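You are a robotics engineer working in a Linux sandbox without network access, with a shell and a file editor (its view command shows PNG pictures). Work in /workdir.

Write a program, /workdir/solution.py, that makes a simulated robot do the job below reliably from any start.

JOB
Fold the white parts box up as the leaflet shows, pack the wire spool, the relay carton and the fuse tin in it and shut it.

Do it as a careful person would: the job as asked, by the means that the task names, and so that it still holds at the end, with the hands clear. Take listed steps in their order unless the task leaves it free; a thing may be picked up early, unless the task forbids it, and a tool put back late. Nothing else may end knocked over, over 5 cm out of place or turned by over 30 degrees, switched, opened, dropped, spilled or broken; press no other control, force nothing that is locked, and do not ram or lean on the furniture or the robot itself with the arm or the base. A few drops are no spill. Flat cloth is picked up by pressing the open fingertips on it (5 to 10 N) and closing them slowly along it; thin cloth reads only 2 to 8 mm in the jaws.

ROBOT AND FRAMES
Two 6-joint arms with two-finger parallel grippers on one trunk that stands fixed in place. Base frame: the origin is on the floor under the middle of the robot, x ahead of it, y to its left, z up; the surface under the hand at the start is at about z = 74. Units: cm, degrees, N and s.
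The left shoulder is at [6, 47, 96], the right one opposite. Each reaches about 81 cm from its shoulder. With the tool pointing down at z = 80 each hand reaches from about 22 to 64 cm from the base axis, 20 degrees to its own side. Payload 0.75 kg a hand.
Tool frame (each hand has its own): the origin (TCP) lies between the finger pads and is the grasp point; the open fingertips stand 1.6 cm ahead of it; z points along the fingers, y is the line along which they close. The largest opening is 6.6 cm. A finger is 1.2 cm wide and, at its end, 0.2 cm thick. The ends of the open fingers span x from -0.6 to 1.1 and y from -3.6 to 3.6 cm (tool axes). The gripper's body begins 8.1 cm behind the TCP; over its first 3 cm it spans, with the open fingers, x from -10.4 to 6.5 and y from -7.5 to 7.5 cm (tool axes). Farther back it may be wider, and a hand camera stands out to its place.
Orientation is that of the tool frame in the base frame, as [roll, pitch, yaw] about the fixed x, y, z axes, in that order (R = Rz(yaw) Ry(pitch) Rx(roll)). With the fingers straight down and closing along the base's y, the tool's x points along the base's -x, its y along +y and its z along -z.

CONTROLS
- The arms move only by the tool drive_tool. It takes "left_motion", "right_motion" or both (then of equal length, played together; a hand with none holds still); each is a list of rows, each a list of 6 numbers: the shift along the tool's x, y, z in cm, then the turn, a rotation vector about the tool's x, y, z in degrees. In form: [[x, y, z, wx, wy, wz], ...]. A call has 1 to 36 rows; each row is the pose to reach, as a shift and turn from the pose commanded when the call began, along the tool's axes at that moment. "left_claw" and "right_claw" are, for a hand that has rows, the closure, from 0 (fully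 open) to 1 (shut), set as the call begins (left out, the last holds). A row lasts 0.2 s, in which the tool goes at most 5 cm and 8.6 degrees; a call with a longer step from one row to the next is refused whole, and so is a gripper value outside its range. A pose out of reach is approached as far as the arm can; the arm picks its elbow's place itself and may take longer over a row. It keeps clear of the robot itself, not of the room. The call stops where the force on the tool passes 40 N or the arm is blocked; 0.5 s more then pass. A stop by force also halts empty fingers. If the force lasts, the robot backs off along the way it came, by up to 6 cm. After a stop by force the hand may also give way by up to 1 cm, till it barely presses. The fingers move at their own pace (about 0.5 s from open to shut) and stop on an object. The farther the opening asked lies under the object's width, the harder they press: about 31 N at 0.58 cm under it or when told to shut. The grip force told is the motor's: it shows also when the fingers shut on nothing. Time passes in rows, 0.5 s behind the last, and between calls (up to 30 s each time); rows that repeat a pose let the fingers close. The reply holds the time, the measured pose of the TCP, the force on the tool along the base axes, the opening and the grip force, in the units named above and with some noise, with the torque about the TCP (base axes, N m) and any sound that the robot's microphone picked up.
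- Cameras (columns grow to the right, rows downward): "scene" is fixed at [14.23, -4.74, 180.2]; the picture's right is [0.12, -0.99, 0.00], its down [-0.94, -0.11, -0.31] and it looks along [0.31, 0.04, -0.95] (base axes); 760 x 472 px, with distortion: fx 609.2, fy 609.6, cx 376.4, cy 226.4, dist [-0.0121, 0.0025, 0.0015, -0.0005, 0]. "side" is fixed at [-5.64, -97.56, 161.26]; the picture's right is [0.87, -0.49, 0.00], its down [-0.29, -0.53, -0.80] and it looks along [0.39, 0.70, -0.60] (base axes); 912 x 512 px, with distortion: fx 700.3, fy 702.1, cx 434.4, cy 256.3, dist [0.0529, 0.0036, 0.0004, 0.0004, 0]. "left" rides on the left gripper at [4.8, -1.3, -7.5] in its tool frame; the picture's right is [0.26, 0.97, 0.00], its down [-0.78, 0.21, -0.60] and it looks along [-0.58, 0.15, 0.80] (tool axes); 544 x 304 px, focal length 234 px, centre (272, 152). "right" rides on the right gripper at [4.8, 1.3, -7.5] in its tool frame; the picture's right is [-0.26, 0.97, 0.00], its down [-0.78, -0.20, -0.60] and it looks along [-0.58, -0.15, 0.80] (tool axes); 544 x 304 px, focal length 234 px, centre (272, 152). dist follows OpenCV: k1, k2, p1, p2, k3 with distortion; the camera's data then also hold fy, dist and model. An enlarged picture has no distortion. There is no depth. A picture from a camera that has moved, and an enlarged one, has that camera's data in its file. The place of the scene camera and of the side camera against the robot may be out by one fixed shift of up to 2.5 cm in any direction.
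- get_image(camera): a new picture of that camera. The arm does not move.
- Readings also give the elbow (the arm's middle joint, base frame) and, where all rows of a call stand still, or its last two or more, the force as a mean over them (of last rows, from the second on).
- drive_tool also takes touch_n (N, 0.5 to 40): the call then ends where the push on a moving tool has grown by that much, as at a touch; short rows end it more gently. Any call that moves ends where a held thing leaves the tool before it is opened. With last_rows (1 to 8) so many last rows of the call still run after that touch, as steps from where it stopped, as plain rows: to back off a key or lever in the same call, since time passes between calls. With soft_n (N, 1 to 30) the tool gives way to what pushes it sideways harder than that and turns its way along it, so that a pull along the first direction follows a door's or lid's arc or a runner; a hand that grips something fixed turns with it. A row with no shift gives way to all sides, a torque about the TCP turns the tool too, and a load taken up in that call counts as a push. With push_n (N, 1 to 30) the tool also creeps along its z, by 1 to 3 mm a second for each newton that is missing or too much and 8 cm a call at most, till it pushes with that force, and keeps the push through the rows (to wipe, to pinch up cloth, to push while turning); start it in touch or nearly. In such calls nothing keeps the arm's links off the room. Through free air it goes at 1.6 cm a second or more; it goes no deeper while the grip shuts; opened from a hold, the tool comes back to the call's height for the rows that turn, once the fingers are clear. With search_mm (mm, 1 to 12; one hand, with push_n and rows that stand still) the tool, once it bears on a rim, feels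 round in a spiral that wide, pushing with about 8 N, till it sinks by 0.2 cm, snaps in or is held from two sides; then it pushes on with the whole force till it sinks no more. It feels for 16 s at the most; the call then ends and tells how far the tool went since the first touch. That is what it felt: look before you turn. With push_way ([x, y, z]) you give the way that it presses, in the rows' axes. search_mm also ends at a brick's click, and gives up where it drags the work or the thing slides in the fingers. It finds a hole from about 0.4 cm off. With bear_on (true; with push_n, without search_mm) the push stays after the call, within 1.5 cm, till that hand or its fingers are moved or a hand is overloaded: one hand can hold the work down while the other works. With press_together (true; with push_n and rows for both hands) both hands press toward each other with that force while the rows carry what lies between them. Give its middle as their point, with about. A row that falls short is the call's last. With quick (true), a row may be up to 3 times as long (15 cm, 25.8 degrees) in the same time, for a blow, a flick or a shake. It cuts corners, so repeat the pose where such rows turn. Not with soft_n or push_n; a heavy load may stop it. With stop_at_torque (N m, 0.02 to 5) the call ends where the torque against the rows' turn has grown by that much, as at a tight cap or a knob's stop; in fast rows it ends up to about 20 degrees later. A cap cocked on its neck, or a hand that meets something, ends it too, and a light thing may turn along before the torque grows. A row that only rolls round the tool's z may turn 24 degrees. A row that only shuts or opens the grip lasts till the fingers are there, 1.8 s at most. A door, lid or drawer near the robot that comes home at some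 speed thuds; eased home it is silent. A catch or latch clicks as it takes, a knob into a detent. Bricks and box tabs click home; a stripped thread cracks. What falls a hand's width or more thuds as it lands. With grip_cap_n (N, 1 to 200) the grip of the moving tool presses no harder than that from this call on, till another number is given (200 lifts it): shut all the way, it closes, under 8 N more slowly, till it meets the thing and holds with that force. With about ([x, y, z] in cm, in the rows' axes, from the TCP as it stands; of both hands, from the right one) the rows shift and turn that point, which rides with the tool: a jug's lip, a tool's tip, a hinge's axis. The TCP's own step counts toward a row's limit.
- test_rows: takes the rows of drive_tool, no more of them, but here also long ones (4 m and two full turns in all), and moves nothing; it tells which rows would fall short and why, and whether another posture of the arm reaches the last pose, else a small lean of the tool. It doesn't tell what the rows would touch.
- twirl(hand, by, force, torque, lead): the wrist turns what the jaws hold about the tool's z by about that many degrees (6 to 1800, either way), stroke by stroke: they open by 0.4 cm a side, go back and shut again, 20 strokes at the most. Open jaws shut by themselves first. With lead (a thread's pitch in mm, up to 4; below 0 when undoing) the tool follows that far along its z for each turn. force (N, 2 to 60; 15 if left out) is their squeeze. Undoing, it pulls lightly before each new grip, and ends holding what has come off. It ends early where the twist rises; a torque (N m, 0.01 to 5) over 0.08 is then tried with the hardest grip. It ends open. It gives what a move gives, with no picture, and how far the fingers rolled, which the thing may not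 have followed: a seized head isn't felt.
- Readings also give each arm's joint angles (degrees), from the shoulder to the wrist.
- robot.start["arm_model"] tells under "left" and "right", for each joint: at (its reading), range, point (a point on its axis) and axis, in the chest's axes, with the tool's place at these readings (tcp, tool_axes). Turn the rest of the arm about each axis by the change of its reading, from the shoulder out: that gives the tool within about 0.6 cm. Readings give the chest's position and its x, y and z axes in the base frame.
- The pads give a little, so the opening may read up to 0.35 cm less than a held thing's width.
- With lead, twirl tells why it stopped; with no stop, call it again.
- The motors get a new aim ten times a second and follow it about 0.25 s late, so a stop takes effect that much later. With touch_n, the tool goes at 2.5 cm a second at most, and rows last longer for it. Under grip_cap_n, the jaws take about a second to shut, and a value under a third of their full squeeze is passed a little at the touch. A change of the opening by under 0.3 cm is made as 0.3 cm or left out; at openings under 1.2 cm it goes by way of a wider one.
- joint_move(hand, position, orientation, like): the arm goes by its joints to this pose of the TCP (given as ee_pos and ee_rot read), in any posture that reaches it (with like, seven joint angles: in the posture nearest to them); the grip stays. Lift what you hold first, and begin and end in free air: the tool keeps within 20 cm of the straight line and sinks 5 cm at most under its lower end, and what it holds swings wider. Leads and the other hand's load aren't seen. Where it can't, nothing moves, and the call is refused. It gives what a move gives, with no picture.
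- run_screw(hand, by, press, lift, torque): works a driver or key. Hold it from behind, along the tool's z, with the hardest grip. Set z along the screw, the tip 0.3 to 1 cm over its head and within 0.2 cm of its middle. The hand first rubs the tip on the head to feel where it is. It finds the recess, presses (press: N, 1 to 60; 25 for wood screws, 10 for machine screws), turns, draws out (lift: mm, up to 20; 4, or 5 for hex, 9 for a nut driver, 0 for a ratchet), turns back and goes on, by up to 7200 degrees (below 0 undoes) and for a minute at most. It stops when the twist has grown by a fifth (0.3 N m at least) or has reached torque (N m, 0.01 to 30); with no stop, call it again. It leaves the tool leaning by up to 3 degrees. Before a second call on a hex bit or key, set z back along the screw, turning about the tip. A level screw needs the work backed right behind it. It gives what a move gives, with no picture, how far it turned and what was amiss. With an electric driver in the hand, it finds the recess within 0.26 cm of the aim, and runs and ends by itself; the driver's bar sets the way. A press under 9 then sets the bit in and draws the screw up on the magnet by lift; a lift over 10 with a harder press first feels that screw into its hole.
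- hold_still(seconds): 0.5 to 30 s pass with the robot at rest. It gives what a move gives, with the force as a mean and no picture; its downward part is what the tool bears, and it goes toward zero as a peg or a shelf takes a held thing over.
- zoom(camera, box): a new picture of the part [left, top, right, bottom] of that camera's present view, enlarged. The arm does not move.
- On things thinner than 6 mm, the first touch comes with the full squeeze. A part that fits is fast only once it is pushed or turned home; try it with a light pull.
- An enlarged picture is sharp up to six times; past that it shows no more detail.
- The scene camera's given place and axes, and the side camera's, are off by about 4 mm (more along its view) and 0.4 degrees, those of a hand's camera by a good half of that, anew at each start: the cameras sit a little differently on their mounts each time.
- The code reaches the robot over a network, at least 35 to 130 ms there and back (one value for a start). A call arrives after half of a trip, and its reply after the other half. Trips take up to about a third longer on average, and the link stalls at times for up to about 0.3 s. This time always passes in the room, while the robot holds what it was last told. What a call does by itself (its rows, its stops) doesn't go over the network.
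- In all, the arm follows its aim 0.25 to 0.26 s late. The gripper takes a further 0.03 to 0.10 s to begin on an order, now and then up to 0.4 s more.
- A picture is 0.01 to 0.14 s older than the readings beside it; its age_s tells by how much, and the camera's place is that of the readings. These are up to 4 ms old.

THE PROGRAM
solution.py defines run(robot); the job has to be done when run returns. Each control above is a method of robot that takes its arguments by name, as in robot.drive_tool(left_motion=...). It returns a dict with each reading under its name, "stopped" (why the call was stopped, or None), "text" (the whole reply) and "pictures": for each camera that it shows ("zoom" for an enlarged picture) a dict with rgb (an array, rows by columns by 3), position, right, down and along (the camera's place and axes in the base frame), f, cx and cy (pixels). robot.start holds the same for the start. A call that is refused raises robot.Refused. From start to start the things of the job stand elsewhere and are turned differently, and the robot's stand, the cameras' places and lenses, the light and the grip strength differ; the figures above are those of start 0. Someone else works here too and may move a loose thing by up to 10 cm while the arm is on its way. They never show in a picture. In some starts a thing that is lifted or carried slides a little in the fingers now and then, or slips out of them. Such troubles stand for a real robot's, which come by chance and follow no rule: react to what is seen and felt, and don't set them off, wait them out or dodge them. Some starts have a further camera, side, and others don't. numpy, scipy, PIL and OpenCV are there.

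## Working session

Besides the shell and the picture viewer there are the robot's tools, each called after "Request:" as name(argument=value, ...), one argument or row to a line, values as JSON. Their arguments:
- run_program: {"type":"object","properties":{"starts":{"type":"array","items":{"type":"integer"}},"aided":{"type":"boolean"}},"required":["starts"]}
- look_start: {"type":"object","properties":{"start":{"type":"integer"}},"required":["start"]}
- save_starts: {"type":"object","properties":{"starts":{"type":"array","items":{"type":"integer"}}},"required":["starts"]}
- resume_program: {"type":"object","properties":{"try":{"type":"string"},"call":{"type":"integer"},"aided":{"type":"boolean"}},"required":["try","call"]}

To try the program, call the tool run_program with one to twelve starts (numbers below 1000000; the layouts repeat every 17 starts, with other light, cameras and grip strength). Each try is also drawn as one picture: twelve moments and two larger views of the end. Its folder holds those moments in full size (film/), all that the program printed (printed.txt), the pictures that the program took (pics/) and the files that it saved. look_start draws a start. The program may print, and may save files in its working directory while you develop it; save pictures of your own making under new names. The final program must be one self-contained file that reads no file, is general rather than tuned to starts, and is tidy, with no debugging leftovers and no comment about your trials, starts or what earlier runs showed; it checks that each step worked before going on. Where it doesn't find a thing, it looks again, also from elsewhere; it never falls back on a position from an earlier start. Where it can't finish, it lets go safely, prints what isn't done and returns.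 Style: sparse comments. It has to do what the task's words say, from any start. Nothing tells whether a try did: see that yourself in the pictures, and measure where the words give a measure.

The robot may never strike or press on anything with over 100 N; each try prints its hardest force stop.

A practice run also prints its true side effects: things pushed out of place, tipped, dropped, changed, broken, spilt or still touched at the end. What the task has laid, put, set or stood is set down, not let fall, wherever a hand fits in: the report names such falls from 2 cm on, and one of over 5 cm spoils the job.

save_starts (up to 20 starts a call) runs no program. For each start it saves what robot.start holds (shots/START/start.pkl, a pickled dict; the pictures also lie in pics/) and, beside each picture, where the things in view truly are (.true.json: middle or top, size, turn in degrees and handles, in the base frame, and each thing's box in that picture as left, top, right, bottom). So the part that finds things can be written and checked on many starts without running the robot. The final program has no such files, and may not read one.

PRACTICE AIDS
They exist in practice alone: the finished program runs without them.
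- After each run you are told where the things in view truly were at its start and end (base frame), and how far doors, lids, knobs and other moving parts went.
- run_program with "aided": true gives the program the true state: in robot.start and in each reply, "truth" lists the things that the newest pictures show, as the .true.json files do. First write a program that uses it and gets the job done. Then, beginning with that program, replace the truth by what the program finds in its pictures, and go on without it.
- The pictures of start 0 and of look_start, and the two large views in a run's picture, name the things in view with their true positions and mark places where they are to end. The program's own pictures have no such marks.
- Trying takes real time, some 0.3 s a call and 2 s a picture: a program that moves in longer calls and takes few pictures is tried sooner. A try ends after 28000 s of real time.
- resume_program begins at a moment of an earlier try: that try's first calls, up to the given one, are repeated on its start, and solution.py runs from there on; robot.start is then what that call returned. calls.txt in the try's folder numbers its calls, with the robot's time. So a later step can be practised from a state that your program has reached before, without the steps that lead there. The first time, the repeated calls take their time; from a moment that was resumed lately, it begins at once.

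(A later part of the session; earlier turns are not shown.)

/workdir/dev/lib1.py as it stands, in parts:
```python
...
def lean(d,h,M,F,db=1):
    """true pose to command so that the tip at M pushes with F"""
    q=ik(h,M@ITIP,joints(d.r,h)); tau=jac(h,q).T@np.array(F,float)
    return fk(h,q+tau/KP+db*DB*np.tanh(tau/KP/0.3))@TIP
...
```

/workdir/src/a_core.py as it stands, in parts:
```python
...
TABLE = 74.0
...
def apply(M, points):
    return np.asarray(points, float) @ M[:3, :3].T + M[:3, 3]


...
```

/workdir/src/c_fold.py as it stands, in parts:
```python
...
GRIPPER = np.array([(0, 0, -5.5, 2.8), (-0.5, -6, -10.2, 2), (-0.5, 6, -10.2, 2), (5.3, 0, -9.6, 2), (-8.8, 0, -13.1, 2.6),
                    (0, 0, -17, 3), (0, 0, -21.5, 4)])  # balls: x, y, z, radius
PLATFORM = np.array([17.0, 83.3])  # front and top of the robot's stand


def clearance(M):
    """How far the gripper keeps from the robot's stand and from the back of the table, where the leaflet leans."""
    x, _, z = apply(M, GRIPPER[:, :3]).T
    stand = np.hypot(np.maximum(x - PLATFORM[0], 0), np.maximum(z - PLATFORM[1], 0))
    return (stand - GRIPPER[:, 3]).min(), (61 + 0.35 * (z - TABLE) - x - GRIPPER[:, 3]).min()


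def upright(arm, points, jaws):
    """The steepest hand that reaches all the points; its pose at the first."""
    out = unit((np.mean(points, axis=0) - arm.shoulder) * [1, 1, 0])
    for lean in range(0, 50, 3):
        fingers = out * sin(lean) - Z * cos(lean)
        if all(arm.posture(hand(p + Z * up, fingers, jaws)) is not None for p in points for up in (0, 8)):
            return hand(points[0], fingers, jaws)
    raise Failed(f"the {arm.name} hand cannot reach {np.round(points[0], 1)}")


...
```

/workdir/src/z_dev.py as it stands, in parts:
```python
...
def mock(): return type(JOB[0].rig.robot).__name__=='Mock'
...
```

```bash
        self.go(arm, [held(a) for a in ramp(first, goal, 6)], turn=7)
        self.wait(10)
        if DEBUG: show(self, 'ear bent', arm)
        self.go(arm, [held(a) for a in ramp(goal, 90, 6)], turn=7)
        self.go(arm, [held(90)] * 2 + [shift(0, 0, 5) @ held(90)], opening=2.5)
        self.angles[name] = 0.59 * goal
        self.go(arm, [arm.goal] * 2, opening=JAWS)
        self.look(name)

    def roll_front(self):
        """Lifts the front wall by its raised end, rolls the inner wall over and clamps the two together."""
        arm, x = self.front, -4.5

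        def arc(angle):
            return np.array([-7.65, 0]) + max(9.6 - angle * 0.02, 8.9) * np.array([-cos(angle), sin(angle)])

        def rolled(angle):
            return np.array([-7.68 + 4.0 * sin(angle) - 0.15 * cos(angle), 6.1 + 4.0 * cos(angle) + 0.15 * sin(angle)])

        def inner(point, roll, gap, push=(0, 0)):
            M = self.across(*(point - ray(roll) * gap / 2), roll, x)
            force = self.way([0, *push])
            return M, np.r_[force, np.cross(apply(self.box, [x, *point]) - M[:3, 3], force)]

        self.rise(arm, 5)
        self.go(arm, [self.across(-21.5, 5, 35, x), self.across(-21, 1.0, 35, x)], opening=0, cap=200)
        self.go(arm, [self.across(y, 0.6, 35, x) for y in (-19.5, -17.4)] + [inner(arc(a), 35, 0) for a in ramp(10, 45, 5)], step=1.0)
        self.go(arm, [arm.goal] * 3, opening=JAWS)
        self.go(arm, [inner(arc(a), 35, JAWS, (2, 0)) for a in ramp(68, 106, 4)])
        if DEBUG: show(self, 'front up', arm, ['side'])
        self.go(arm, [inner(rolled(a), np.interp(a, (50, 110), (35, 0)), JAWS, (1, -5)) for a in ramp(50, 110, 3)])
        if DEBUG: show(self, 'front over', arm, ['side'])
        self.go(arm, [inner(rolled(a), 0, 4.3, (0, -5)) for a in (114, 118, 122, 126)], opening=4.3)
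        way = [self.across(np.interp(t, (0, 1), (-6.4, -7.35)), np.interp(t, (0, 1), (3.4, 1.3)), 0, x) for t in ramp(0, 1, 0.1)]
        self.go(arm, [pressing(M, 4) for M in way], opening=0, cap=12)
        self.go(arm, [pressing(way[-1], 3)] * 4, opening=0, cap=200)
        if DEBUG: show(self, 'clamped', arm, ['side'])

    def press_front(self):
        """Presses the rolled edge down while the clamp eases, so that the tabs click home."""
        arm = self.rear
        M = self.world(hand([6.0, -7.15, 5.8], [-0.25, -0.45, -1], -X))
        self.let_go(arm, 9)
        self.come(arm, M, 9, 0)
        self.go(arm, [shift(0, 0, 1) @ M, M] + [pressing(M, f) for f in (10, 20, 28, 28)], step=1.0)
        self.go(self.front, [(self.front.goal, self.front.load)] * 4, opening=1.6)
        if DEBUG: show(self, 'pressed', arm, ['side'])
        self.let_go(arm, 4)
        self.angles.update({"front wall": 90, "wall top": 82, "inner wall": 98, ("side", 1): 89, ("side", -1): 89,
                            ("front ear", 1): 90, ("front ear", -1): 90})

    def slide(self, target):
        """Slides the tray to the target pose by its front wall."""
        arm = self.front
        M = self.across(-7.33, 2.5, 0, -4.5)
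        self.go(arm, [M] * 6, opening=0, cap=200)
        self.go(arm, [pressing(M, 3), pressing(target @ inv(self.box) @ M, 3)], step=1.0, turn=2)
        self.box = target
        self.go(arm, [arm.goal] * 3 + [shift(0, 0, 6) @ arm.goal], opening=3)

    def under(self, y, z, lean=50):
        """The rear hand leaning back, with the upper corners of its fingertips at (y, z)."""
        return self.world(hand([0, y + 0.55 * cos(lean), z - 0.55 * sin(lean)], [0, -sin(lean), -cos(lean)], -X))

    def raise_back(self):
        """Gets under the raised flap and swings the lid up until the back wall stands."""
        arm = self.rear
        self.come(arm, self.under(33.5, 1.1), 8, 3)
        way = [self.under(33.5, 1.1), self.under(30.8, 1.1)]
        for a in ramp(4, 100, 4):
            way.append(self.under(*([7.66, 0] + np.interp(a, (4, 40, 100), (23.1, 21.5, 19)) * ray(a))))
        self.go(arm, way, step=1.5)
        self.wait(10)
        if DEBUG: show(self, 'back up', arm, ['side'])
        self.go(arm, way[:9:-1] + [shift(*self.way(Y) * 4) @ way[10]])
        self.angles["back wall"] = 43
        self.look("back wall", "lid", "flap")

    def fold_wing(self, x, goal=150):
        """Takes the wing on side x by its end and turns it about its hinge."""
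        arm, wall, lid = self.rear, self.angles["back wall"], self.angles["lid"]

        def held(angle, wall, facing=None, back=0):
            along, normal = np.r_[0, ray(wall + lid)], np.r_[0, ray(wall + lid + 90)]
            radial = x * X * cos(angle) + normal * sin(angle)
            tilt = np.interp(angle, (30, 130), (4, 25))
            fingers = -along * cos(tilt) - radial * sin(tilt)
            point = np.r_[8.21 * x, [7.66, 0.15] + 5.3 * ray(wall)] + along * 10.9 + radial * 3.1
            return self.world(hand(point - fingers * back, fingers, np.cross(along, radial) * (facing or way_round)))

        def path(steep, facing=None):
            return [held(0, w, facing) for w in ramp(wall, steep, 5)] + [held(a, steep, facing) for a in ramp(0, goal, 6)]

        steep, way_round = max(((w, f) for w in (55, 65, 75) for f in (1, -1)),
                               key=lambda c: arm.room([held(0, wall, c[1], 5)] + path(*c)))
        self.come(arm, held(0, wall, back=5), 20, 5)
        self.go(arm, [held(0, wall, back=5), held(0, wall)], step=1.5)
        self.go(arm, [held(0, wall)] * 7, opening=0, cap=20)
        if DEBUG: show(self, f'wing taken {steep} {way_round}', arm, ['side'])
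        self.go(arm, path(steep), turn=7)
        self.wait(10)
        self.go(arm, [held(a, steep) for a in ramp(goal, 90, 6)] + [held(90, w) for w in ramp(steep, wall, 5)], turn=7)
        self.go(arm, [held(90, wall)] * 2 + [held(90, wall, back=10)], opening=2.5)
        self.angles["wing", x] = 0.58 * goal
        self.look("back wall", "lid", "flap", ("wing", x))

    def fold_flap(self, goal=112):
        """Takes the flap and lays the lid back while turning the flap up."""
        arm, wall, lid = self.rear, self.angles["back wall"], self.angles["lid"]
        slope = wall + lid + self.angles["flap"]

        def held(wall, lid, slope, back=0):
            point = [7.66, 0.15] + 5.3 * ray(wall) + 14.3 * ray(wall + lid) + (3.0 + back) * ray(slope)
            return self.across(*point, slope - 90)

        self.come(arm, held(wall, lid, slope, 5), 20, 5)
        self.go(arm, [held(wall, lid, slope, 5), held(wall, lid, slope)], step=1.5)
        self.go(arm, [arm.goal] * 7, opening=0, cap=20)
        if DEBUG: show(self, 'flap taken', arm, ['side'])
        self.go(arm, [held(wall * (1 - t), lid * (1 - t), slope + (goal - slope) * t) for t in ramp(0, 1, 0.06)])
        self.wait(10)
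        self.go(arm, [held(0, 0, a) for a in ramp(goal, 75, 6)])
        self.go(arm, [arm.goal] * 2 + [held(0, 0, 75, 6)], opening=4)
        self.angles.update({"back wall": 0, "lid": 0, "flap": 0.58 * goal})
        self.look("back wall", "flap")

    def crease(self, arm, name, hinge, out, goal, start):
        """Pushes an upright panel over with one fingertip and holds it there."""
        hinge = np.array([*hinge, 0.15])

        def pushing(angle, facing=None):
            normal = out * sin(angle) - Z * cos(angle)
            point = hinge + 3.4 * (out * cos(angle) + Z * sin(angle)) + 0.15 * normal
            return self.world(hand(point - out * 1.2, -Z, out * (facing or way_round))), np.r_[self.way(normal) * -3, 0, 0, 0]

        way_round = max((1, -1), key=lambda f: arm.room([pushing(a, f)[0] for a in (start, goal)]))
        self.come(arm, pushing(start)[0], 9, 5)
        self.go(arm, [pushing(start)[0]], step=1.5)
        self.go(arm, [pushing(start)[0]] * 2 + [pushing(a) for a in ramp(start, goal, 5)], opening=2.4)
        self.wait(10)
        if DEBUG: show(self, 'creased', arm, ['side'])
        way = [pushing(a)[0] for a in ramp(goal, start, 6)]
        self.go(arm, way + [shift(0, 0, 6) @ way[-1]], opening=5)
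        self.angles[name] = 0.59 * goal
        self.look(name)

    def lift_lid(self):
        """Lifts the lid by its flap, so that it stays off the table."""
        arm, flap = self.rear, self.angles["flap"] + 4

        def held(wall):
            return self.across(*([7.66, 0.15] + 19.6 * ray(wall) + 3.0 * ray(wall + flap)), wall + flap - 90)

        self.come(arm, held(0), 9, 4)
        self.go(arm, [held(0) @ shift(0, 0, -4), held(0)], step=1.5)
        self.go(arm, [arm.goal] * 7, opening=0, cap=20)
        self.go(arm, [held(a) for a in ramp(0, 56, 4)])
        self.wait(8)
        self.go(arm, [held(a) for a in ramp(56, 20, 4)])
        self.go(arm, [arm.goal] * 3 + [arm.goal @ shift(0, 0, -5)], opening=4)
        self.angles["back wall"] = 16
        self.look("back wall", "lid", "flap")

    def on_lid(self, wall, lid, radius):
        """The rear hand's fingertips on the outside of the lid."""
        slope = wall + lid
        point = [7.66, 0.15] + 5.3 * ray(wall) + radius * ray(slope)
        point += ray(slope - 90) * (0.15 + 0.55 * abs(sin(slope - 130)))
        return self.world(hand([0, *point], [0, -sin(50), -cos(50)], -X))

    def on_flap(self, lid, flap, radius):
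        """The front hand's fingertips on the outside of the flap."""
        slope = 90 + lid + flap
        point = [7.66, 5.45] + 14.3 * ray(90 + lid) + radius * ray(slope)
        point += ray(slope - 90) * (0.15 + 0.55 * abs(sin(slope - 220)))
        return self.world(hand([0, *point], [0, sin(40), -cos(40)], X))

    def close_lid(self):
        """The rear hand swings the lid over and down while the front hand tucks the flap in."""
        front, rear = self.front, self.rear
        self.hold(front, 0, -7.3, 40, 5.65, 15, 3)
        self.come(rear, self.under(31, 1.4), 14, 3)
        way = [self.under(31, 1.4), self.under(25.8, 1.4)]
        for a in ramp(8, 70, 4):
            way.append(self.under(*([7.66, 0] + np.interp(a, (8, 45, 70), (18.2, 17.5, 14.5)) * ray(a))))
        way += [self.on_lid(w, 10, r) for w, r in zip(ramp(70, 90, 4), np.linspace(9, 7, 6))]
        self.go(rear, way + [self.on_lid(90, a, 7) for a in ramp(12, 56, 3.5)], step=1.5)
        if DEBUG: show(self, 'closing', rear, ['side'])
        self.go(front, [shift(*self.way(by)) @ front.tip() for by in ([0, 0, 0], [0, 0, 0.6], [0, -4, 2], [0, -4, 7])])
        self.angles.update({"back wall": 90, "lid": 51})
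        self.look("lid", "flap")
        self.go(front, [self.on_flap(56, a, 3.2) for a in ramp(45, 108, 5)])
        if DEBUG: show(self, 'flap pushed', front, ['side'])
        part = ramp(56, 78, 1.5)
        self.rig.move({rear: [self.on_lid(90, a, 7) for a in part],
                       front: [self.on_flap(a, np.interp(a, (70, 78), (108, 102)), np.interp(a, (56, 78), (3.2, 1.6))) for a in part]})
        if DEBUG: show(self, 'tucked', front, ['side'])
        self.go(front, [shift(*self.way([0, -4, 3])) @ front.goal])
        self.go(rear, [self.on_lid(90, a, 7) for a in ramp(78, 90, 2)] + [pressing(self.on_lid(90, 90, 7), 2)] * 3)
        if DEBUG: show(self, 'pressed', rear, ['side'])
        self.wait(10)
        self.let_go(rear, 12)
        self.angles.update({"lid": 90, "flap": 90})
        self.look("lid")
E
cat > src/d_job.py <<'E'


# ---------------------------------------------------------------- the job

SPARE = [(48, 47), (58, 47), (59, 38)]  # places for things that lie in the way, on either side


class Job(Folding):
    def __init__(self, robot):
        super().__init__(robot)
        self.things = things()

    def calibrate(self):
        for arm in self.rig.arms:
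            self.rig.place(arm, parked(arm))
        for _ in range(4):
            seen, views = self.eyes.find_blank(), []
            if seen is None:
                continue
            for arm in self.rig.arms:
                for joints in LOOKS:
                    self.rig.travel(arm, arm.fk(joints + arm.offset), JAWS)
                    self.wait(0.5)
                    views.append(self.eyes.hand(arm))
                self.park(arm)
            again = self.eyes.find_blank()
            box = self.eyes.calibrate(seen, views) if again is not None and norm(again - seen) < 0.3 else None
            if box is not None:
                self.eyes.settle_scene(box, again)
                return self.set_box(box)
        raise Failed("the flat box was not found")

    def nearest(self, thing):
        return self.rig.arms[int(thing.pose[1, 3] < 0)]

    def search(self, wanted):
        """Looks for the things with the scene camera, then with the hands' cameras."""
        def views():
            for arm in self.rig.arms:
                self.park(arm)
            for y in (30, -30):
                yield self.eyes.scene(np.array([45, y, TABLE]), 60), np.array([45, y, TABLE]), 34
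            for arm in self.rig.arms:
                for x, y in ((32, 42), (46, 42), (46, 24), (32, 24), (38, 6)):
                    spot = np.array([x, y * arm.side, TABLE])
                    self.come(arm, upright(arm, [spot + 22 * Z], Y), 22, JAWS)
                    self.wait(0.5)
                    yield self.eyes.hand(arm), spot + 6 * X, 20
                self.park(arm)

        for thing in wanted:
            thing.pose = None
        for view, middle, reach in views():
            for thing in wanted:
                if thing.pose is None:
                    thing.pose = thing.find(view, middle, reach, 0.2)
            if all(thing.pose is not None for thing in wanted):
                return
        raise Failed("not found: " + ", ".join(thing.name for thing in wanted if thing.pose is None))

    def plan(self, arm, thing, targets, leans, height):
        """The best way of the hand from its grasp of the thing to one of the targets, or None."""
        best = (0, None)
        for lean in leans:
            grip = hand([0, 0, 0.45], [sin(lean), 0, -cos(lean)], -Y)
            for flip in range(0, 360, 30 if thing.round else 180):
                start = thing.pose @ about(np.zeros(3), Z, flip)
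                for target in targets:
                    turn = rotvec(target[:3, :3] @ start[:3, :3].T)[2]
                    for turn in (turn, turn - 360 * np.sign(turn)):
                        over = [shift(0, 0, height) @ moved(start, *(target - start)[:2, 3] * t, turn * t) for t in ramp(0, 1, 0.08)]
                        way = [M @ grip for M in [shift(0, 0, 8) @ start, start] + over + [target]]
                        stand, back = np.min([clearance(M) for M in way[1:]], axis=0)
                        room = min(arm.room(way) - 3, 20)
                        score = 100 + room + 4 * min(back, 0) - 0.05 * abs(turn) - 0.2 * abs(lean - 20)
                        if room > 0 and stand > 1 and score > best[0]:
                            best = score, way[1:]
        return best[1]

    def pull(self, arm, thing):
        """Slides a thing that no grasp suits towards the middle of the hand's reach."""
        start = apply(thing.pose, Z * thing.size[2])
        end = start + 8 * unit([42 - start[0], 38 * arm.side - start[1], 0])
        M = upright(arm, [start, end], np.cross(Z, start - arm.shoulder))
        self.come(arm, M, 8, 0)
        self.go(arm, [shift(0, 0, 1) @ M, M, pressing(M, 6), pressing(pose(M[:3, :3], end), 6)], step=1.0)
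        self.let_go(arm, 8)
        self.search([thing])

    def carry(self, thing, targets, leans, height):
        """Takes the thing to one of the target poses; returns False if no grasp serves."""
        arm, width = self.nearest(thing), thing.size[1]
        for _ in range(4):
            way = self.plan(arm, thing, targets, leans, height)
            if way is None:
                return False
            self.come(arm, way[0], 8.5, JAWS)
            self.wait(0.5)
            before, thing.pose = thing.pose, thing.find(self.eyes.hand(arm), thing.pose[:3, 3], 5, 0.1)
            if DEBUG: log(' ', thing.name, before[:2, 3], thing.pose is not None and thing.pose[:2, 3], round(thing.score, 2))
            if thing.pose is None:
                self.search([thing])
            elif norm((thing.pose - before)[:3, 3]) < 1.5:
                break
        else:
            raise Failed(f"the {thing.name} does not lie still")
        way = self.plan(arm, thing, targets, leans, height)
        if way is None:
            return False
        self.come(arm, way[0], 8.5, JAWS)
        self.go(arm, [shift(0, 0, 2.5) @ way[0], way[0]], step=1.5)
        self.go(arm, [way[0]] * 7, opening=0, cap=20)
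        if DEBUG: show(self, 'grasped', arm, [])
        if abs(arm.opening - width + 0.15) > 0.5:
            self.go(arm, [way[0]] * 2, opening=JAWS)
            raise Failed(f"the {thing.name} was not grasped well")
        self.rig.carrying = True
        self.go(arm, way[1:-1], step=3.5)
        self.go(arm, [way[-2], shift(0, 0, 1) @ way[-1], way[-1], way[-1]], step=1.5)
        self.rig.carrying = False
        if DEBUG: show(self, 'set down', arm, [])
        self.go(arm, [way[-1]] * 3, opening=width + 0.9, cap=200)
        self.go(arm, [shift(0, 0, 8.5) @ way[-1]], step=2.0)
        self.go(arm, [arm.goal] * 3, opening=JAWS)
        thing.pose = thing.find(self.eyes.hand(arm), way[-1][:3, 3], 3, 0.1)
        if DEBUG: log(' ', thing.name, 'put', way[-1][:2, 3], thing.pose is not None and thing.pose[:2, 3], round(thing.score, 2))
        if thing.pose is None:
            raise Failed(f"the {thing.name} did not arrive")
        return True

    def set_aside(self, thing):
        arm = self.nearest(thing)
        spots = [np.array([x, y * arm.side, TABLE]) for x, y in SPARE]
        spot = next(p for p in spots if all(norm(other.pose[:3, 3] - p) > 8 for other in self.things if other is not thing))
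        targets = [pose(rot(Z, turn), spot) for turn in (-30, 0, 30)]
        if not self.carry(thing, targets, (0, 10, 20, 30, 40), 2.5):
            self.pull(arm, thing)

    def in_the_way(self, thing):
        x, y = thing.pose[0, 3], thing.pose[1, 3] * self.rear.side
        return x < 57 and -33 < y < 42 or x < 45 and y > 0

    def clear(self):
        self.search(self.things)
        for thing in self.things:
            for _ in range(3):
                if self.in_the_way(thing):
                    self.set_aside(thing)

    def bring(self, x, y):
        target = self.station(x, y)
        for _ in range(4):
            if norm(apply(self.box, [(0, -10, 0), (0, 20, 0)]) - apply(target, [(0, -10, 0), (0, 20, 0)]), axis=1).max() < 1.2:
                return
            self.drag(target)
        raise Failed("the blank could not be slid into place")

    def fold_sides(self):
        for x, station in ((-1, (34, 5)), (1, (40.5, 4))):
            self.bring(*station)
            self.hold(self.rear, -1.5 * x, 6.5)
            self.raise_panel(self.front, ("side", x), (8.65 * x, -5), X * x, 5.35, -x, 150, 4)
            self.let_go(self.rear, 3)

    def fold_front(self):
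        self.hold(self.rear, 0, 10)
        for x in (1, -1):
            self.fold_ear(self.front, ("front ear", x))
        self.hold(self.rear, 0, 4, force=20)
        self.raise_panel(self.front, "inner wall", (0, -13.5), -Y, 5.35, 1)
        self.roll_front()
        self.press_front()
        self.park(self.rear)
        self.slide(self.station(37, -3))
        self.look("wall top")

    def fold_back(self):
        self.hold(self.front, 0, -7.2, z=5.65, force=18, gap=3)
        for x in (-1, 1):
            self.fold_ear(self.rear, ("back ear", x))
        self.raise_panel(self.rear, "flap", (0, 27.26), Y, 4.6, -1)
        self.raise_back()

    def fold_lid(self):
        for x in (-1, 1):
            self.fold_wing(x)
        self.fold_flap()
        for x in (-1, 1):
            self.crease(self.rear, ("wing", x), (8.21 * x, 21.5), X * x, 166, 80)

    def pack(self):
        self.let_go(self.front, 6)
        for thing in self.things:
            arm = self.nearest(thing)
            self.park(self.rig.arms[arm is self.rig.arms[0]])
            x, y = thing.berth
            along = self.way(Y) * self.rear.side
            point = apply(self.box, [0, 0.3, CARD]) + x * np.cross(along, Z) + y * along
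            target = pose(np.column_stack([-arm.side * along, arm.side * np.cross(along, Z), Z]), point)
            for _ in range(3):
                if self.carry(thing, [target], (20,), 6.0):
                    break
                self.set_aside(thing)
        self.look()

    def shut(self):
        self.hold(self.front, 0, -7.2, z=5.65, force=18, gap=3)
        self.lift_lid()
        self.close_lid()
        for arm in self.rig.arms:
            self.park(arm)
        self.look("lid")
E
python3 - <<'E'
p='/workdir/src/a_core.py'; s=open(p).read()
s=s.replace('''"""Leads the arms through their waypoints together; returns why they were stopped, or None."""''','''"""Leads the arms through their waypoints together."""''')
s=s.replace('''                return stopped
            else:
                first += 36
        return None
''','''                raise Failed(f"the move was stopped: {stopped}")
            else:
                first += 36
''')
s=s.replace('''        stopped = self.move({arm: way}, opening, step=4.0, turn=7.0)
        if not stopped:
            error = arm.joints + arm.offset - arm.aim
            arm.bias += 0.4 * np.clip(error, -0.6, 0.6)
        return stopped''','''        self.move({arm: way}, opening, step=4.0, turn=7.0)
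        arm.bias += 0.4 * np.clip(arm.joints + arm.offset - arm.aim, -0.6, 0.6)''')
open(p,'w').write(s)
p='/workdir/src/c_fold.py'; s=open(p).read()
s=s.replace("self.box, self.angles = np.eye(4), {}","self.box, self.angles = np.eye(4), {panel.name: 0.0 for panel in PANELS}")
open(p,'w').write(s)
E
cat > src/z_dev.py <<'E'


# ---------------------------------------------------------------- development only
import pickle, time, traceback
np.set_printoptions(precision=2, suppress=True, linewidth=200)
DEBUG=True
LOG=open('out.txt','w'); TRUTH={}; TRACE=[]; PICS=[]; LOOKED=[]; JOB=[]; FIX=np.zeros(3); MARKS=[]
def log(*a): print(*a,file=LOG,flush=True)
def mock(): return type(JOB[0].rig.robot).__name__=='Mock'
def plain(v):
    if isinstance(v,dict): return {k:plain(x) for k,x in v.items()}
    if isinstance(v,(list,tuple)): return [plain(x) for x in v]
    return v.tolist() if isinstance(v,(np.ndarray,np.generic)) else v
def state(job):
    e=job.eyes; S={a.name:dict({k:np.copy(getattr(a,k)) for k in ('command','joints','offset','base','goal','load','aim','way','bias','force','opening')},mount=e.mounts[a],error=e.errors[a].copy()) for a in job.rig.arms}
    S.update(box=job.box,angles=dict(job.angles),things=[t.pose for t in job.things],correction=e.correction,fix=FIX.copy(),lid_left=job.rear.side>0,whole=(e.whole.camera,e.whole.f,e.whole.centre,e.whole.rgb.shape),extra={k:getattr(job,k) for k in ('clicks',) if hasattr(job,k)})
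    return S
_call=Rig.call
def _logged(self,control,**k):
    r=_call(self,control,**k); self.n=getattr(self,'n',0)+1; self.time=r.get('time_s') or getattr(self,'time',0)
    for t in r.get('truth') or []: TRUTH[t['name'].replace('white parts box ','')]=dict(t,n=self.n)
    extra=[l for l in r['text'].split('\n') if l.strip() and not l.startswith(('left_','right_','chest ','time_s','left joints','right joints','stops so far'))]
    if extra and control in('drive_tool','hold_still'): log('  !!',self.n,str(extra)[:150])
    st=state(JOB[0]); TRACE.append((control,st))
    for name,p in (r.get('pictures') or {}).items(): PICS.append(dict(n=self.n,cam=k.get('camera',name),zoom=name=='zoom',pic=p,arms=st,truth=dict(TRUTH)))
    return r
Rig.call=_logged
def dump():
    pickle.dump((TRACE,MARKS),open('trace.pkl','wb')); pickle.dump(PICS,open('log.pkl','wb')); pickle.dump(LOOKED,open('looks.pkl','wb'))
def true_name(job,name):
    if isinstance(name,tuple): return ('right ' if (name[1]>0)==(job.rear.side<0) else 'left ')+{'wing':'lid wing'}.get(name[0],name[0])
    return {'flap':'lid flap'}.get(name,name)
def short(name): return ''.join(w[0] for w in name[0].split())+'+-'[name[1]<0] if isinstance(name,tuple) else ''.join(w[0] for w in name.split()) if ' ' in name else name
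def true_box(job):
    t=TRUTH['white parts box']; M=pose(rot(Z,t['yaw']),[*t['centre'][:2],TABLE]+FIX); return M@np.diag([-job.rear.side,1,1,1])
def true_angles(job,age=3): return {p.name:TRUTH[k]['now'] for p in PANELS[1:] for k in [true_name(job,p.name)] if k in TRUTH and TRUTH[k]['n']>job.rig.n-age}
SHOWN={}
def show(job,tag,arm=None,cams=None):
    rig=job.rig
    if mock(): return
    s=f"{rig.n} {tag}:"
    if TRUTH:
        for c in cams if cams is not None else [arm.name if arm else 'scene']: rig.call('get_image',camera=c if c!='side' or SIDE else 'scene')
        t=TRUTH['white parts box']; s+=f" {t['centre'][0]},{t['centre'][1]},{t['yaw']:.0f}"+(f" tilt {t['tilt']}" if t['tilt'] else '')
        for k,v in true_angles(job).items():
            if abs(v-SHOWN.get(k,0))>1.5: s+=f' {short(k)}={v:.0f}'; SHOWN[k]=v
    if arm:
        I=inv(job.box); M=arm.tip()
        s+=f" | {apply(I,M[:3,3]).round(1)} e{(I[:3,:3]@(M-arm.goal)[:3,3]).round(1)} F{(I[:3,:3]@arm.force).round(0)} op {arm.opening}"
    log(s.replace('  ',' ').replace('  ',' ').replace('. ',' ').replace('.]',']'))
def dev_look(job,views,names):
    A=true_angles(job); B=true_box(job)
    LOOKED.append(dict(n=job.rig.n,names=names,box=job.box,angles=dict(job.angles),true_box=B,true_angles={**true_angles(job,9999)},fresh=list(A),cameras=[v.camera for v in views]))
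    job.box=B; job.angles.update({k:v for k,v in A.items() if k in names}); show(job,'look '+','.join(map(short,names)),None,[])
def begin(robot,restore=False):
    global SIDE
    for t in robot.start.get('truth') or []: TRUTH[t['name'].replace('white parts box ','')]=dict(t,n=0)
    if restore:
        robot.start['pictures']={c:robot.get_image(camera=c)['pictures'][c] for c in ('left','right','scene')}
        try: robot.start['pictures']['side']=robot.get_image(camera='side')['pictures']['side']
        except Exception: pass
    SIDE='side' in robot.start['pictures']
    job=Job(robot); JOB.append(job); e=job.eyes; job.rig.n=0
    if restore:
        S=next(s for s in STATE if max(np.abs(np.array(s[a.name]['joints'])-a.joints).max() for a in job.rig.arms)<1 and norm(np.array(s['whole'][0])-e.whole.camera)<0.1)
        for a in job.rig.arms:
            s={k:np.array(v) for k,v in S[a.name].items()}; e.mounts[a],e.errors[a]=s.pop('mount'),s.pop('error')
            for k in ('command','offset','base','goal','load','aim','way','bias'): setattr(a,k,s[k])
        job.box=np.array(S['box']); job.angles.update(S['angles']); e.correction=np.array(S['correction']); FIX[:]=S['fix']
        job.front,job.rear=job.rig.arms[::-1] if S['lid_left'] else job.rig.arms
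        for t,p in zip(job.things,S['things']): t.pose=None if p is None else np.array(p)
        for k,v in S['extra'].items(): setattr(job,k,v)
    return job
def stages(job,names):
    try:
        for name in names.split():
            MARKS.append((name,job.rig.n)); log('==',name,job.rig.n,getattr(job.rig,'time',0)); getattr(job,name)()
            if name=='calibrate' and TRUTH: FIX[:]=(job.box-true_box(job))[:3,3]; log('fix',FIX)
        log('== end',job.rig.n,job.rig.time)
    except Failed as e: log('FAILED',e); print(e)
    except Exception: log(traceback.format_exc()); traceback.print_exc()
    finally: dump()
E
cat > dev/at <<'E'
#!/usr/bin/env python3
"""at RUN_startN STAGE|N [...]: writes src/y_state.py with the state at those moments; prints the calls to resume from"""
import sys,pickle,glob,numpy as np
def plain(v):
    if isinstance(v,dict): return {k:plain(x) for k,x in v.items()}
    if isinstance(v,(list,tuple)): return [plain(x) for x in v]
    return v.tolist() if isinstance(v,(np.ndarray,np.generic)) else v
out=[]
for run,at in zip(sys.argv[1::2],sys.argv[2::2]):
    d=glob.glob(f'/workdir/runs/{run}')[0]; T,marks=pickle.load(open(d+'/trace.pkl','rb')); n=int(at) if at.isdigit() else dict(marks)[at]
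    S=dict(T[n-1][1]); nxt=T[min(n,len(T)-1)][1]
    for k in ('box','angles','things','correction','fix','lid_left','extra'): S[k]=nxt[k]
    for h in ('left','right'): S[h]=dict(S[h],**{k:nxt[h][k] for k in ('offset','base','error')})
    out.append(plain(S)); last=int(open(d+'/calls.txt').read().strip().split('\n')[-1].split()[0]); print(d.split('/')[-1],'call',last-len(T)+n)
open('/workdir/src/y_state.py','w').write('STATE='+repr(out)+'\n')
E
cat > dev/mk <<'E'
#!/bin/bash
# mk "stages" [r]: builds the dev solution; r = restore the saved state
cd /workdir; cat src/[a-d]_*.py src/y_state.py src/z_dev.py > solution.py
echo "def run(robot): stages(begin(robot,$([ -n "$2" ] && echo True || echo False)),'$1')" >> solution.py; python3 -m py_compile solution.py
E
cat > dev/o <<'E'
#!/bin/bash
# o [run]: out.txt of the newest run
r=${1:-$(ls /workdir/runs | tail -1 | cut -c1-3)}; for d in /workdir/runs/$r*; do echo "#### $(basename $d)"; cut -c1-200 $d/out.txt; done; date
E
echo "STATE=[]" > src/y_state.py
cat > dev/mock.py <<'E'
"""kinematic stand-in for the robot: checks rows, limits, wrist flips and clearances; vision is replaced by what is expected"""
import sys,pickle,numpy as np,json,glob,os
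os.makedirs('/tmp/mock',exist_ok=True); os.chdir('/tmp/mock'); exec(open('/workdir/solution.py').read())
class Mock:
    class Refused(Exception): pass
    def __init__(s,n):
        s.start=pickle.load(open(f'/workdir/shots/{n}/start.pkl','rb')); s.a={h:Arm(h,s.start) for h in ('left','right')}
        s.q={h:a.joints.copy() for h,a in s.a.items()}; s.c={h:a.read for h,a in s.a.items()}; s.op={h:6.6 for h in s.a}; s.n=0; s.t=0; s.hist=[]; s.width=0
        s.T={t['name']:t for f in glob.glob(f'/workdir/shots/{n}/pics/*.true.json') for t in json.load(open(f))['things']}
    def reply(s):
        s.n+=1; r=dict(text='',stopped=None,time_s=round(s.t,1),pictures={})
        for h,a in s.a.items():
            q=s.q[h]+a.sag(s.q[h])[0]; M=a.fk(q)@UNTIP
            r.update({h+'_ee_pos':M[:3,3],h+'_ee_rot':Rotation.from_matrix(M[:3,:3]).as_euler('xyz',degrees=True),h+'_joint angles':np.insert(q,2,0),h+'_ft_force':[0,0,0],h+'_moment':[0,0,0],h+'_opening':max(s.op[h],s.width),h+'_gripper_force':0})
        return r
    def joint_move(s,hand,position,orientation,like):
        s.c[hand]=pose(Rotation.from_euler('xyz',orientation,degrees=True).as_matrix(),position); s.q[hand]=s.a[hand].ik(s.c[hand]@TIP,np.delete(like,2)); return s.reply()
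    def drive_tool(s,**k):
        n=max(len(k.get(h+'_motion',[])) for h in s.a); C=dict(s.c); s.t+=0.2*n+0.8
        where='/'.join(f.name for f in traceback.extract_stack()[4:] if f.name not in('go','move','_logged','call','drive_tool','travel','attempt','<lambda>'))
        for i in range(n):
            for h,a in s.a.items():
                if h+'_motion' not in k: continue
                r=k[h+'_motion'][i]; M=C[h]@pose(Rotation.from_rotvec(r[3:],degrees=True).as_matrix(),r[:3]); q=a.ik(M@TIP,s.q[h])
                if q is None: print('MOCK reach',where,h,M[:3,3]); continue
                if np.abs(q-s.q[h]).max()>22 or abs(q[4])<10 or q[2]<14.5: print('MOCK fast/singular',where,h,q.round(0))
                s.q[h]=q; s.c[h]=M
                if h+'_claw' in k: s.op[h]=6.6*(1-k[h+'_claw'])
            s.hist.append((where,{h:s.q[h].copy() for h in s.a}))
        return s.reply()
    def hold_still(s,seconds): s.t+=seconds; return s.reply()
def body(a,q):
    M,p,_=a.chain(q+a.sag(q)[0]); P=[]
    for z,r in ((-3,1.3),(-5.5,2.8),(-13,3),(-17,3),(-21.5,4)): P.append([*apply(M,[0,0,z]),r])
    for y in (-6,-3,0,3,6): P.append([*apply(M,[-0.5,y,-10.2]),2.0])
    P.append([*apply(M,[5.3,-1.3*a.side,-9.6]),1.5])
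    for x in (-5,-8.8): P.append([*apply(M,[x,0,-13.1]),2.6])
    for t in (0.25,0.5,0.75,1): P.append([*(p[3]+(p[2]-p[3])*t),3.5])
    return np.array(P)
def tp(t): return pose(rot(Z,t['yaw']),[*t['centre'][:2],TABLE])
def m_look(job,*names,**k):
    for n in names:
        if n in (('side',1),('side',-1),'inner wall','flap') and job.angles['back wall']==0 and job.angles[n]<15: job.angles[n]+=9
def m_cal(job):
    for a in job.rig.arms: job.rig.place(a,parked(a))
    for a in job.rig.arms:
        for q in LOOKS: job.rig.travel(a,a.fk(q),JAWS)
        job.park(a)
    job.set_box(tp(m.T['white parts box']))
def m_search(job,wanted):
    for a in job.rig.arms: job.park(a)
    for t in wanted: t.pose=t.last=getattr(t,'last',tp(m.T[t.name]))
def m_find(t,view,middle,*a):
    m.width=t.size[1]; t.score=1; A=[a for a in JOB[0].rig.arms if a.name==view][0]
    if norm(t.last[:2,3]-middle[:2])>0.1: x=A.goal[:3,0]; t.last=pose(rot(Z,np.degrees(np.arctan2(x[1],x[0]))),[*middle[:2],TABLE]); m.width=0
    return t.last
_pull=Job.pull
def m_pull(job,arm,t): print('PULL',t.name); s=t.last[:3,3]; t.last=shift(*8*unit([42-s[0],38*arm.side-s[1],0]))@t.last; _pull(job,arm,t)
Job.look=m_look; Job.calibrate=m_cal; Job.search=m_search; Thing.find=m_find; Eyes.hand=lambda e,a:a.name; Job.pull=m_pull
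exec(open('/workdir/dev/mock_more.py').read())
for n in sys.argv[1:]:
    m=Mock(int(n)); JOB.clear(); TRACE.clear(); run(m); w={}
    for where,q in m.hist:
        A,B=[body(m.a[h],q[h]) for h in m.a]; AB=np.vstack([A,B])
        g=(np.linalg.norm(A[:,None,:3]-B[None,:,:3],axis=2)-A[:,None,3]-B[None,:,3]).min()
        for k,v in (('hands',g-1.0),('table',(AB[:,2]-AB[:,3]-74).min()+1),('platform',(np.hypot(np.maximum(AB[:,0]-16,0),np.maximum(AB[:,2]-83.3,0))-AB[:,3]).min()-1.5),('leaflet',(61-AB[:,0]-AB[:,3]+0.3*(AB[:,2]-74))[np.abs(AB[:,1])<33].min(initial=9)),('wall',60-(AB[:,1]+AB[:,3]).max())):
            if v<0: w[k+':'+where]=min(w.get(k+':'+where,0),round(float(v),1))
    print(n,'calls',m.n,'time',round(m.t),w)
E
touch dev/mock_more.py; dev/mk "calibrate clear fold_sides fold_front fold_back fold_lid pack shut"; time python3 dev/mock.py 7 2 6 2>&1 | tail -30
```

```text
7 calls 255 time 812 {'table:bring/drag': -0.2, 'table:raise_panel': -1.1, 'table:let_go': -0.9, 'table:hold': -1.1, 'table:raise_panel/come/rise': -0.3, 'table:raise_panel/come': -1.1, 'table:roll_front/rise': -1.1, 'table:roll_front': -1.1, 'table:press_front/let_go': -1.7, 'leaflet:set_aside/carry/come': -1.6, 'leaflet:set_aside/carry': -3.8}
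2 calls 265 time 838 {'table:bring/drag': 0, 'table:raise_panel': -1.1, 'table:let_go': -0.8, 'table:hold': -1.1, 'table:raise_panel/come/rise': -0.2, 'table:raise_panel/come': -1.1, 'table:roll_front/rise': -1.1, 'table:roll_front': -1.1, 'table:press_front/let_go': -1.6, 'wall:carry/come': -2.6, 'wall:carry': -2.5, 'leaflet:set_aside/carry/come': -1.3, 'leaflet:set_aside/carry': -3.4}
6 calls 277 time 877 {'table:raise_panel': -1.1, 'table:let_go': -1.0, 'table:bring/drag': -0.1, 'table:hold': -1.1, 'table:raise_panel/come/rise': -0.3, 'table:raise_panel/come': -1.1, 'table:roll_front/rise': -1.1, 'table:roll_front': -1.1, 'table:press_front/let_go': -1.7, 'wall:carry/come': -2.5, 'wall:carry': -2.4}
real	0m40.851s
user	0m40.525s
sys	0m0.316s
```

```bash
cd /workdir && python3 - <<'E'
p='/workdir/src/c_fold.py'; s=open(p).read()
a=s.index("PLATFORM ="); b=s.index("def upright")
s=s[:a]+'''

def clearance(M):
    """How far the gripper keeps from the robot's stand and the side wall, and from where the leaflet may lean."""
    x, y, z = apply(M, GRIPPER[:, :3]).T
    fixed = np.minimum(np.hypot(np.maximum(x - 17, 0), np.maximum(z - 83.3, 0)), 60.5 - y)
    return (fixed - GRIPPER[:, 3]).min(), (61 + 0.35 * (z - TABLE) - x - GRIPPER[:, 3]).min()


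'''+s[b:]
open(p,'w').write(s)
p='/workdir/src/d_job.py'; s=open(p).read(); s=s.replace("stand, back","fixed, back").replace("stand > 1","fixed > 1"); open(p,'w').write(s)
p='/workdir/dev/mock.py'; s=open(p).read(); s=s.replace("(AB[:,2]-AB[:,3]-74).min()+1)","min((P[2:,2]-P[2:,3]-74).min() for P in (A,B))+0.3)").replace("os.makedirs('/tmp/mock',exist_ok=True); os.chdir('/tmp/mock')","os.makedirs('/tmp/mock'+sys.argv[1],exist_ok=True); os.chdir('/tmp/mock'+sys.argv[1])"); open(p,'w').write(s)
E
dev/mk "calibrate clear fold_sides fold_front fold_back fold_lid pack shut"; export OMP_NUM_THREADS=1; (python3 dev/mock.py 0 1 2 3 4 5 6 7 8 > /tmp/m1 2>&1 &  python3 dev/mock.py 9 10 11 12 13 14 15 16 > /tmp/m2 2>&1; wait); cat /tmp/m1 /tmp/m2 | cut -c1-250 | uniq | head -70
```

```text
0 calls 256 time 821 {}
1 calls 268 time 854 {'table:raise_back': 0}
2 calls 265 time 835 {'leaflet:set_aside/carry/come': -1.3, 'leaflet:set_aside/carry': -3.4}
3 calls 277 time 873 {}
4 calls 277 time 868 {}
5 calls 265 time 841 {'leaflet:set_aside/carry/come': -3.9, 'leaflet:set_aside/carry': -6.1}
6 calls 277 time 879 {'table:raise_back': 0}
7 calls 255 time 812 {'table:raise_back': 0, 'leaflet:set_aside/carry/come': -1.6, 'leaflet:set_aside/carry': -3.8}
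8 calls 267 time 842 {}
9 calls 266 time 842 {}
10 calls 266 time 839 {}
11 calls 255 time 811 {}
12 calls 277 time 866 {}
13 calls 278 time 883 {'table:raise_back': 0}
14 calls 267 time 842 {}
15 calls 267 time 840 {}
16 calls 266 time 844 {'table:raise_back': 0}
```

```bash
cd /workdir; ls; wc -l src/*.py; cat dev/mk; cat dev/at; cat dev/o
```

```text
__pycache__
dev
pics
runs
shots
solution.py
src
start0
v
  313 src/a_core.py
  205 src/b_see.py
   56 src/b_things.py
  104 src/b_tune.py
  404 src/c_fold.py
  212 src/d_job.py
    1 src/y_state.py
   82 src/z_dev.py
 1377 total
#!/bin/bash
# mk "stages" [r]: builds the dev solution; r = restore the saved state
cd /workdir; cat src/[a-d]_*.py src/y_state.py src/z_dev.py > solution.py
echo "def run(robot): stages(begin(robot,$([ -n "$2" ] && echo True || echo False)),'$1')" >> solution.py; python3 -m py_compile solution.py
#!/usr/bin/env python3
"""at RUN_startN STAGE|N [...]: writes src/y_state.py with the state at those moments; prints the calls to resume from"""
import sys,pickle,glob,numpy as np
def plain(v):
    if isinstance(v,dict): return {k:plain(x) for k,x in v.items()}
    if isinstance(v,(list,tuple)): return [plain(x) for x in v]
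    return v.tolist() if isinstance(v,(np.ndarray,np.generic)) else v
out=[]
for run,at in zip(sys.argv[1::2],sys.argv[2::2]):
    d=glob.glob(f'/workdir/runs/{run}')[0]; T,marks=pickle.load(open(d+'/trace.pkl','rb')); n=int(at) if at.isdigit() else dict(marks)[at]
    S=dict(T[n-1][1]); nxt=T[min(n,len(T)-1)][1]
    for k in ('box','angles','things','correction','fix','lid_left','extra'): S[k]=nxt[k]
    for h in ('left','right'): S[h]=dict(S[h],**{k:nxt[h][k] for k in ('offset','base','error')})
    out.append(plain(S)); last=int(open(d+'/calls.txt').read().strip().split('\n')[-1].split()[0]); print(d.split('/')[-1],'call',last-len(T)+n)
open('/workdir/src/y_state.py','w').write('STATE='+repr(out)+'\n')
#!/bin/bash
# o [run]: out.txt of the newest run
r=${1:-$(ls /workdir/runs | tail -1 | cut -c1-3)}; for d in /workdir/runs/$r*; do echo "#### $(basename $d)"; cut -c1-200 $d/out.txt; done; date
```

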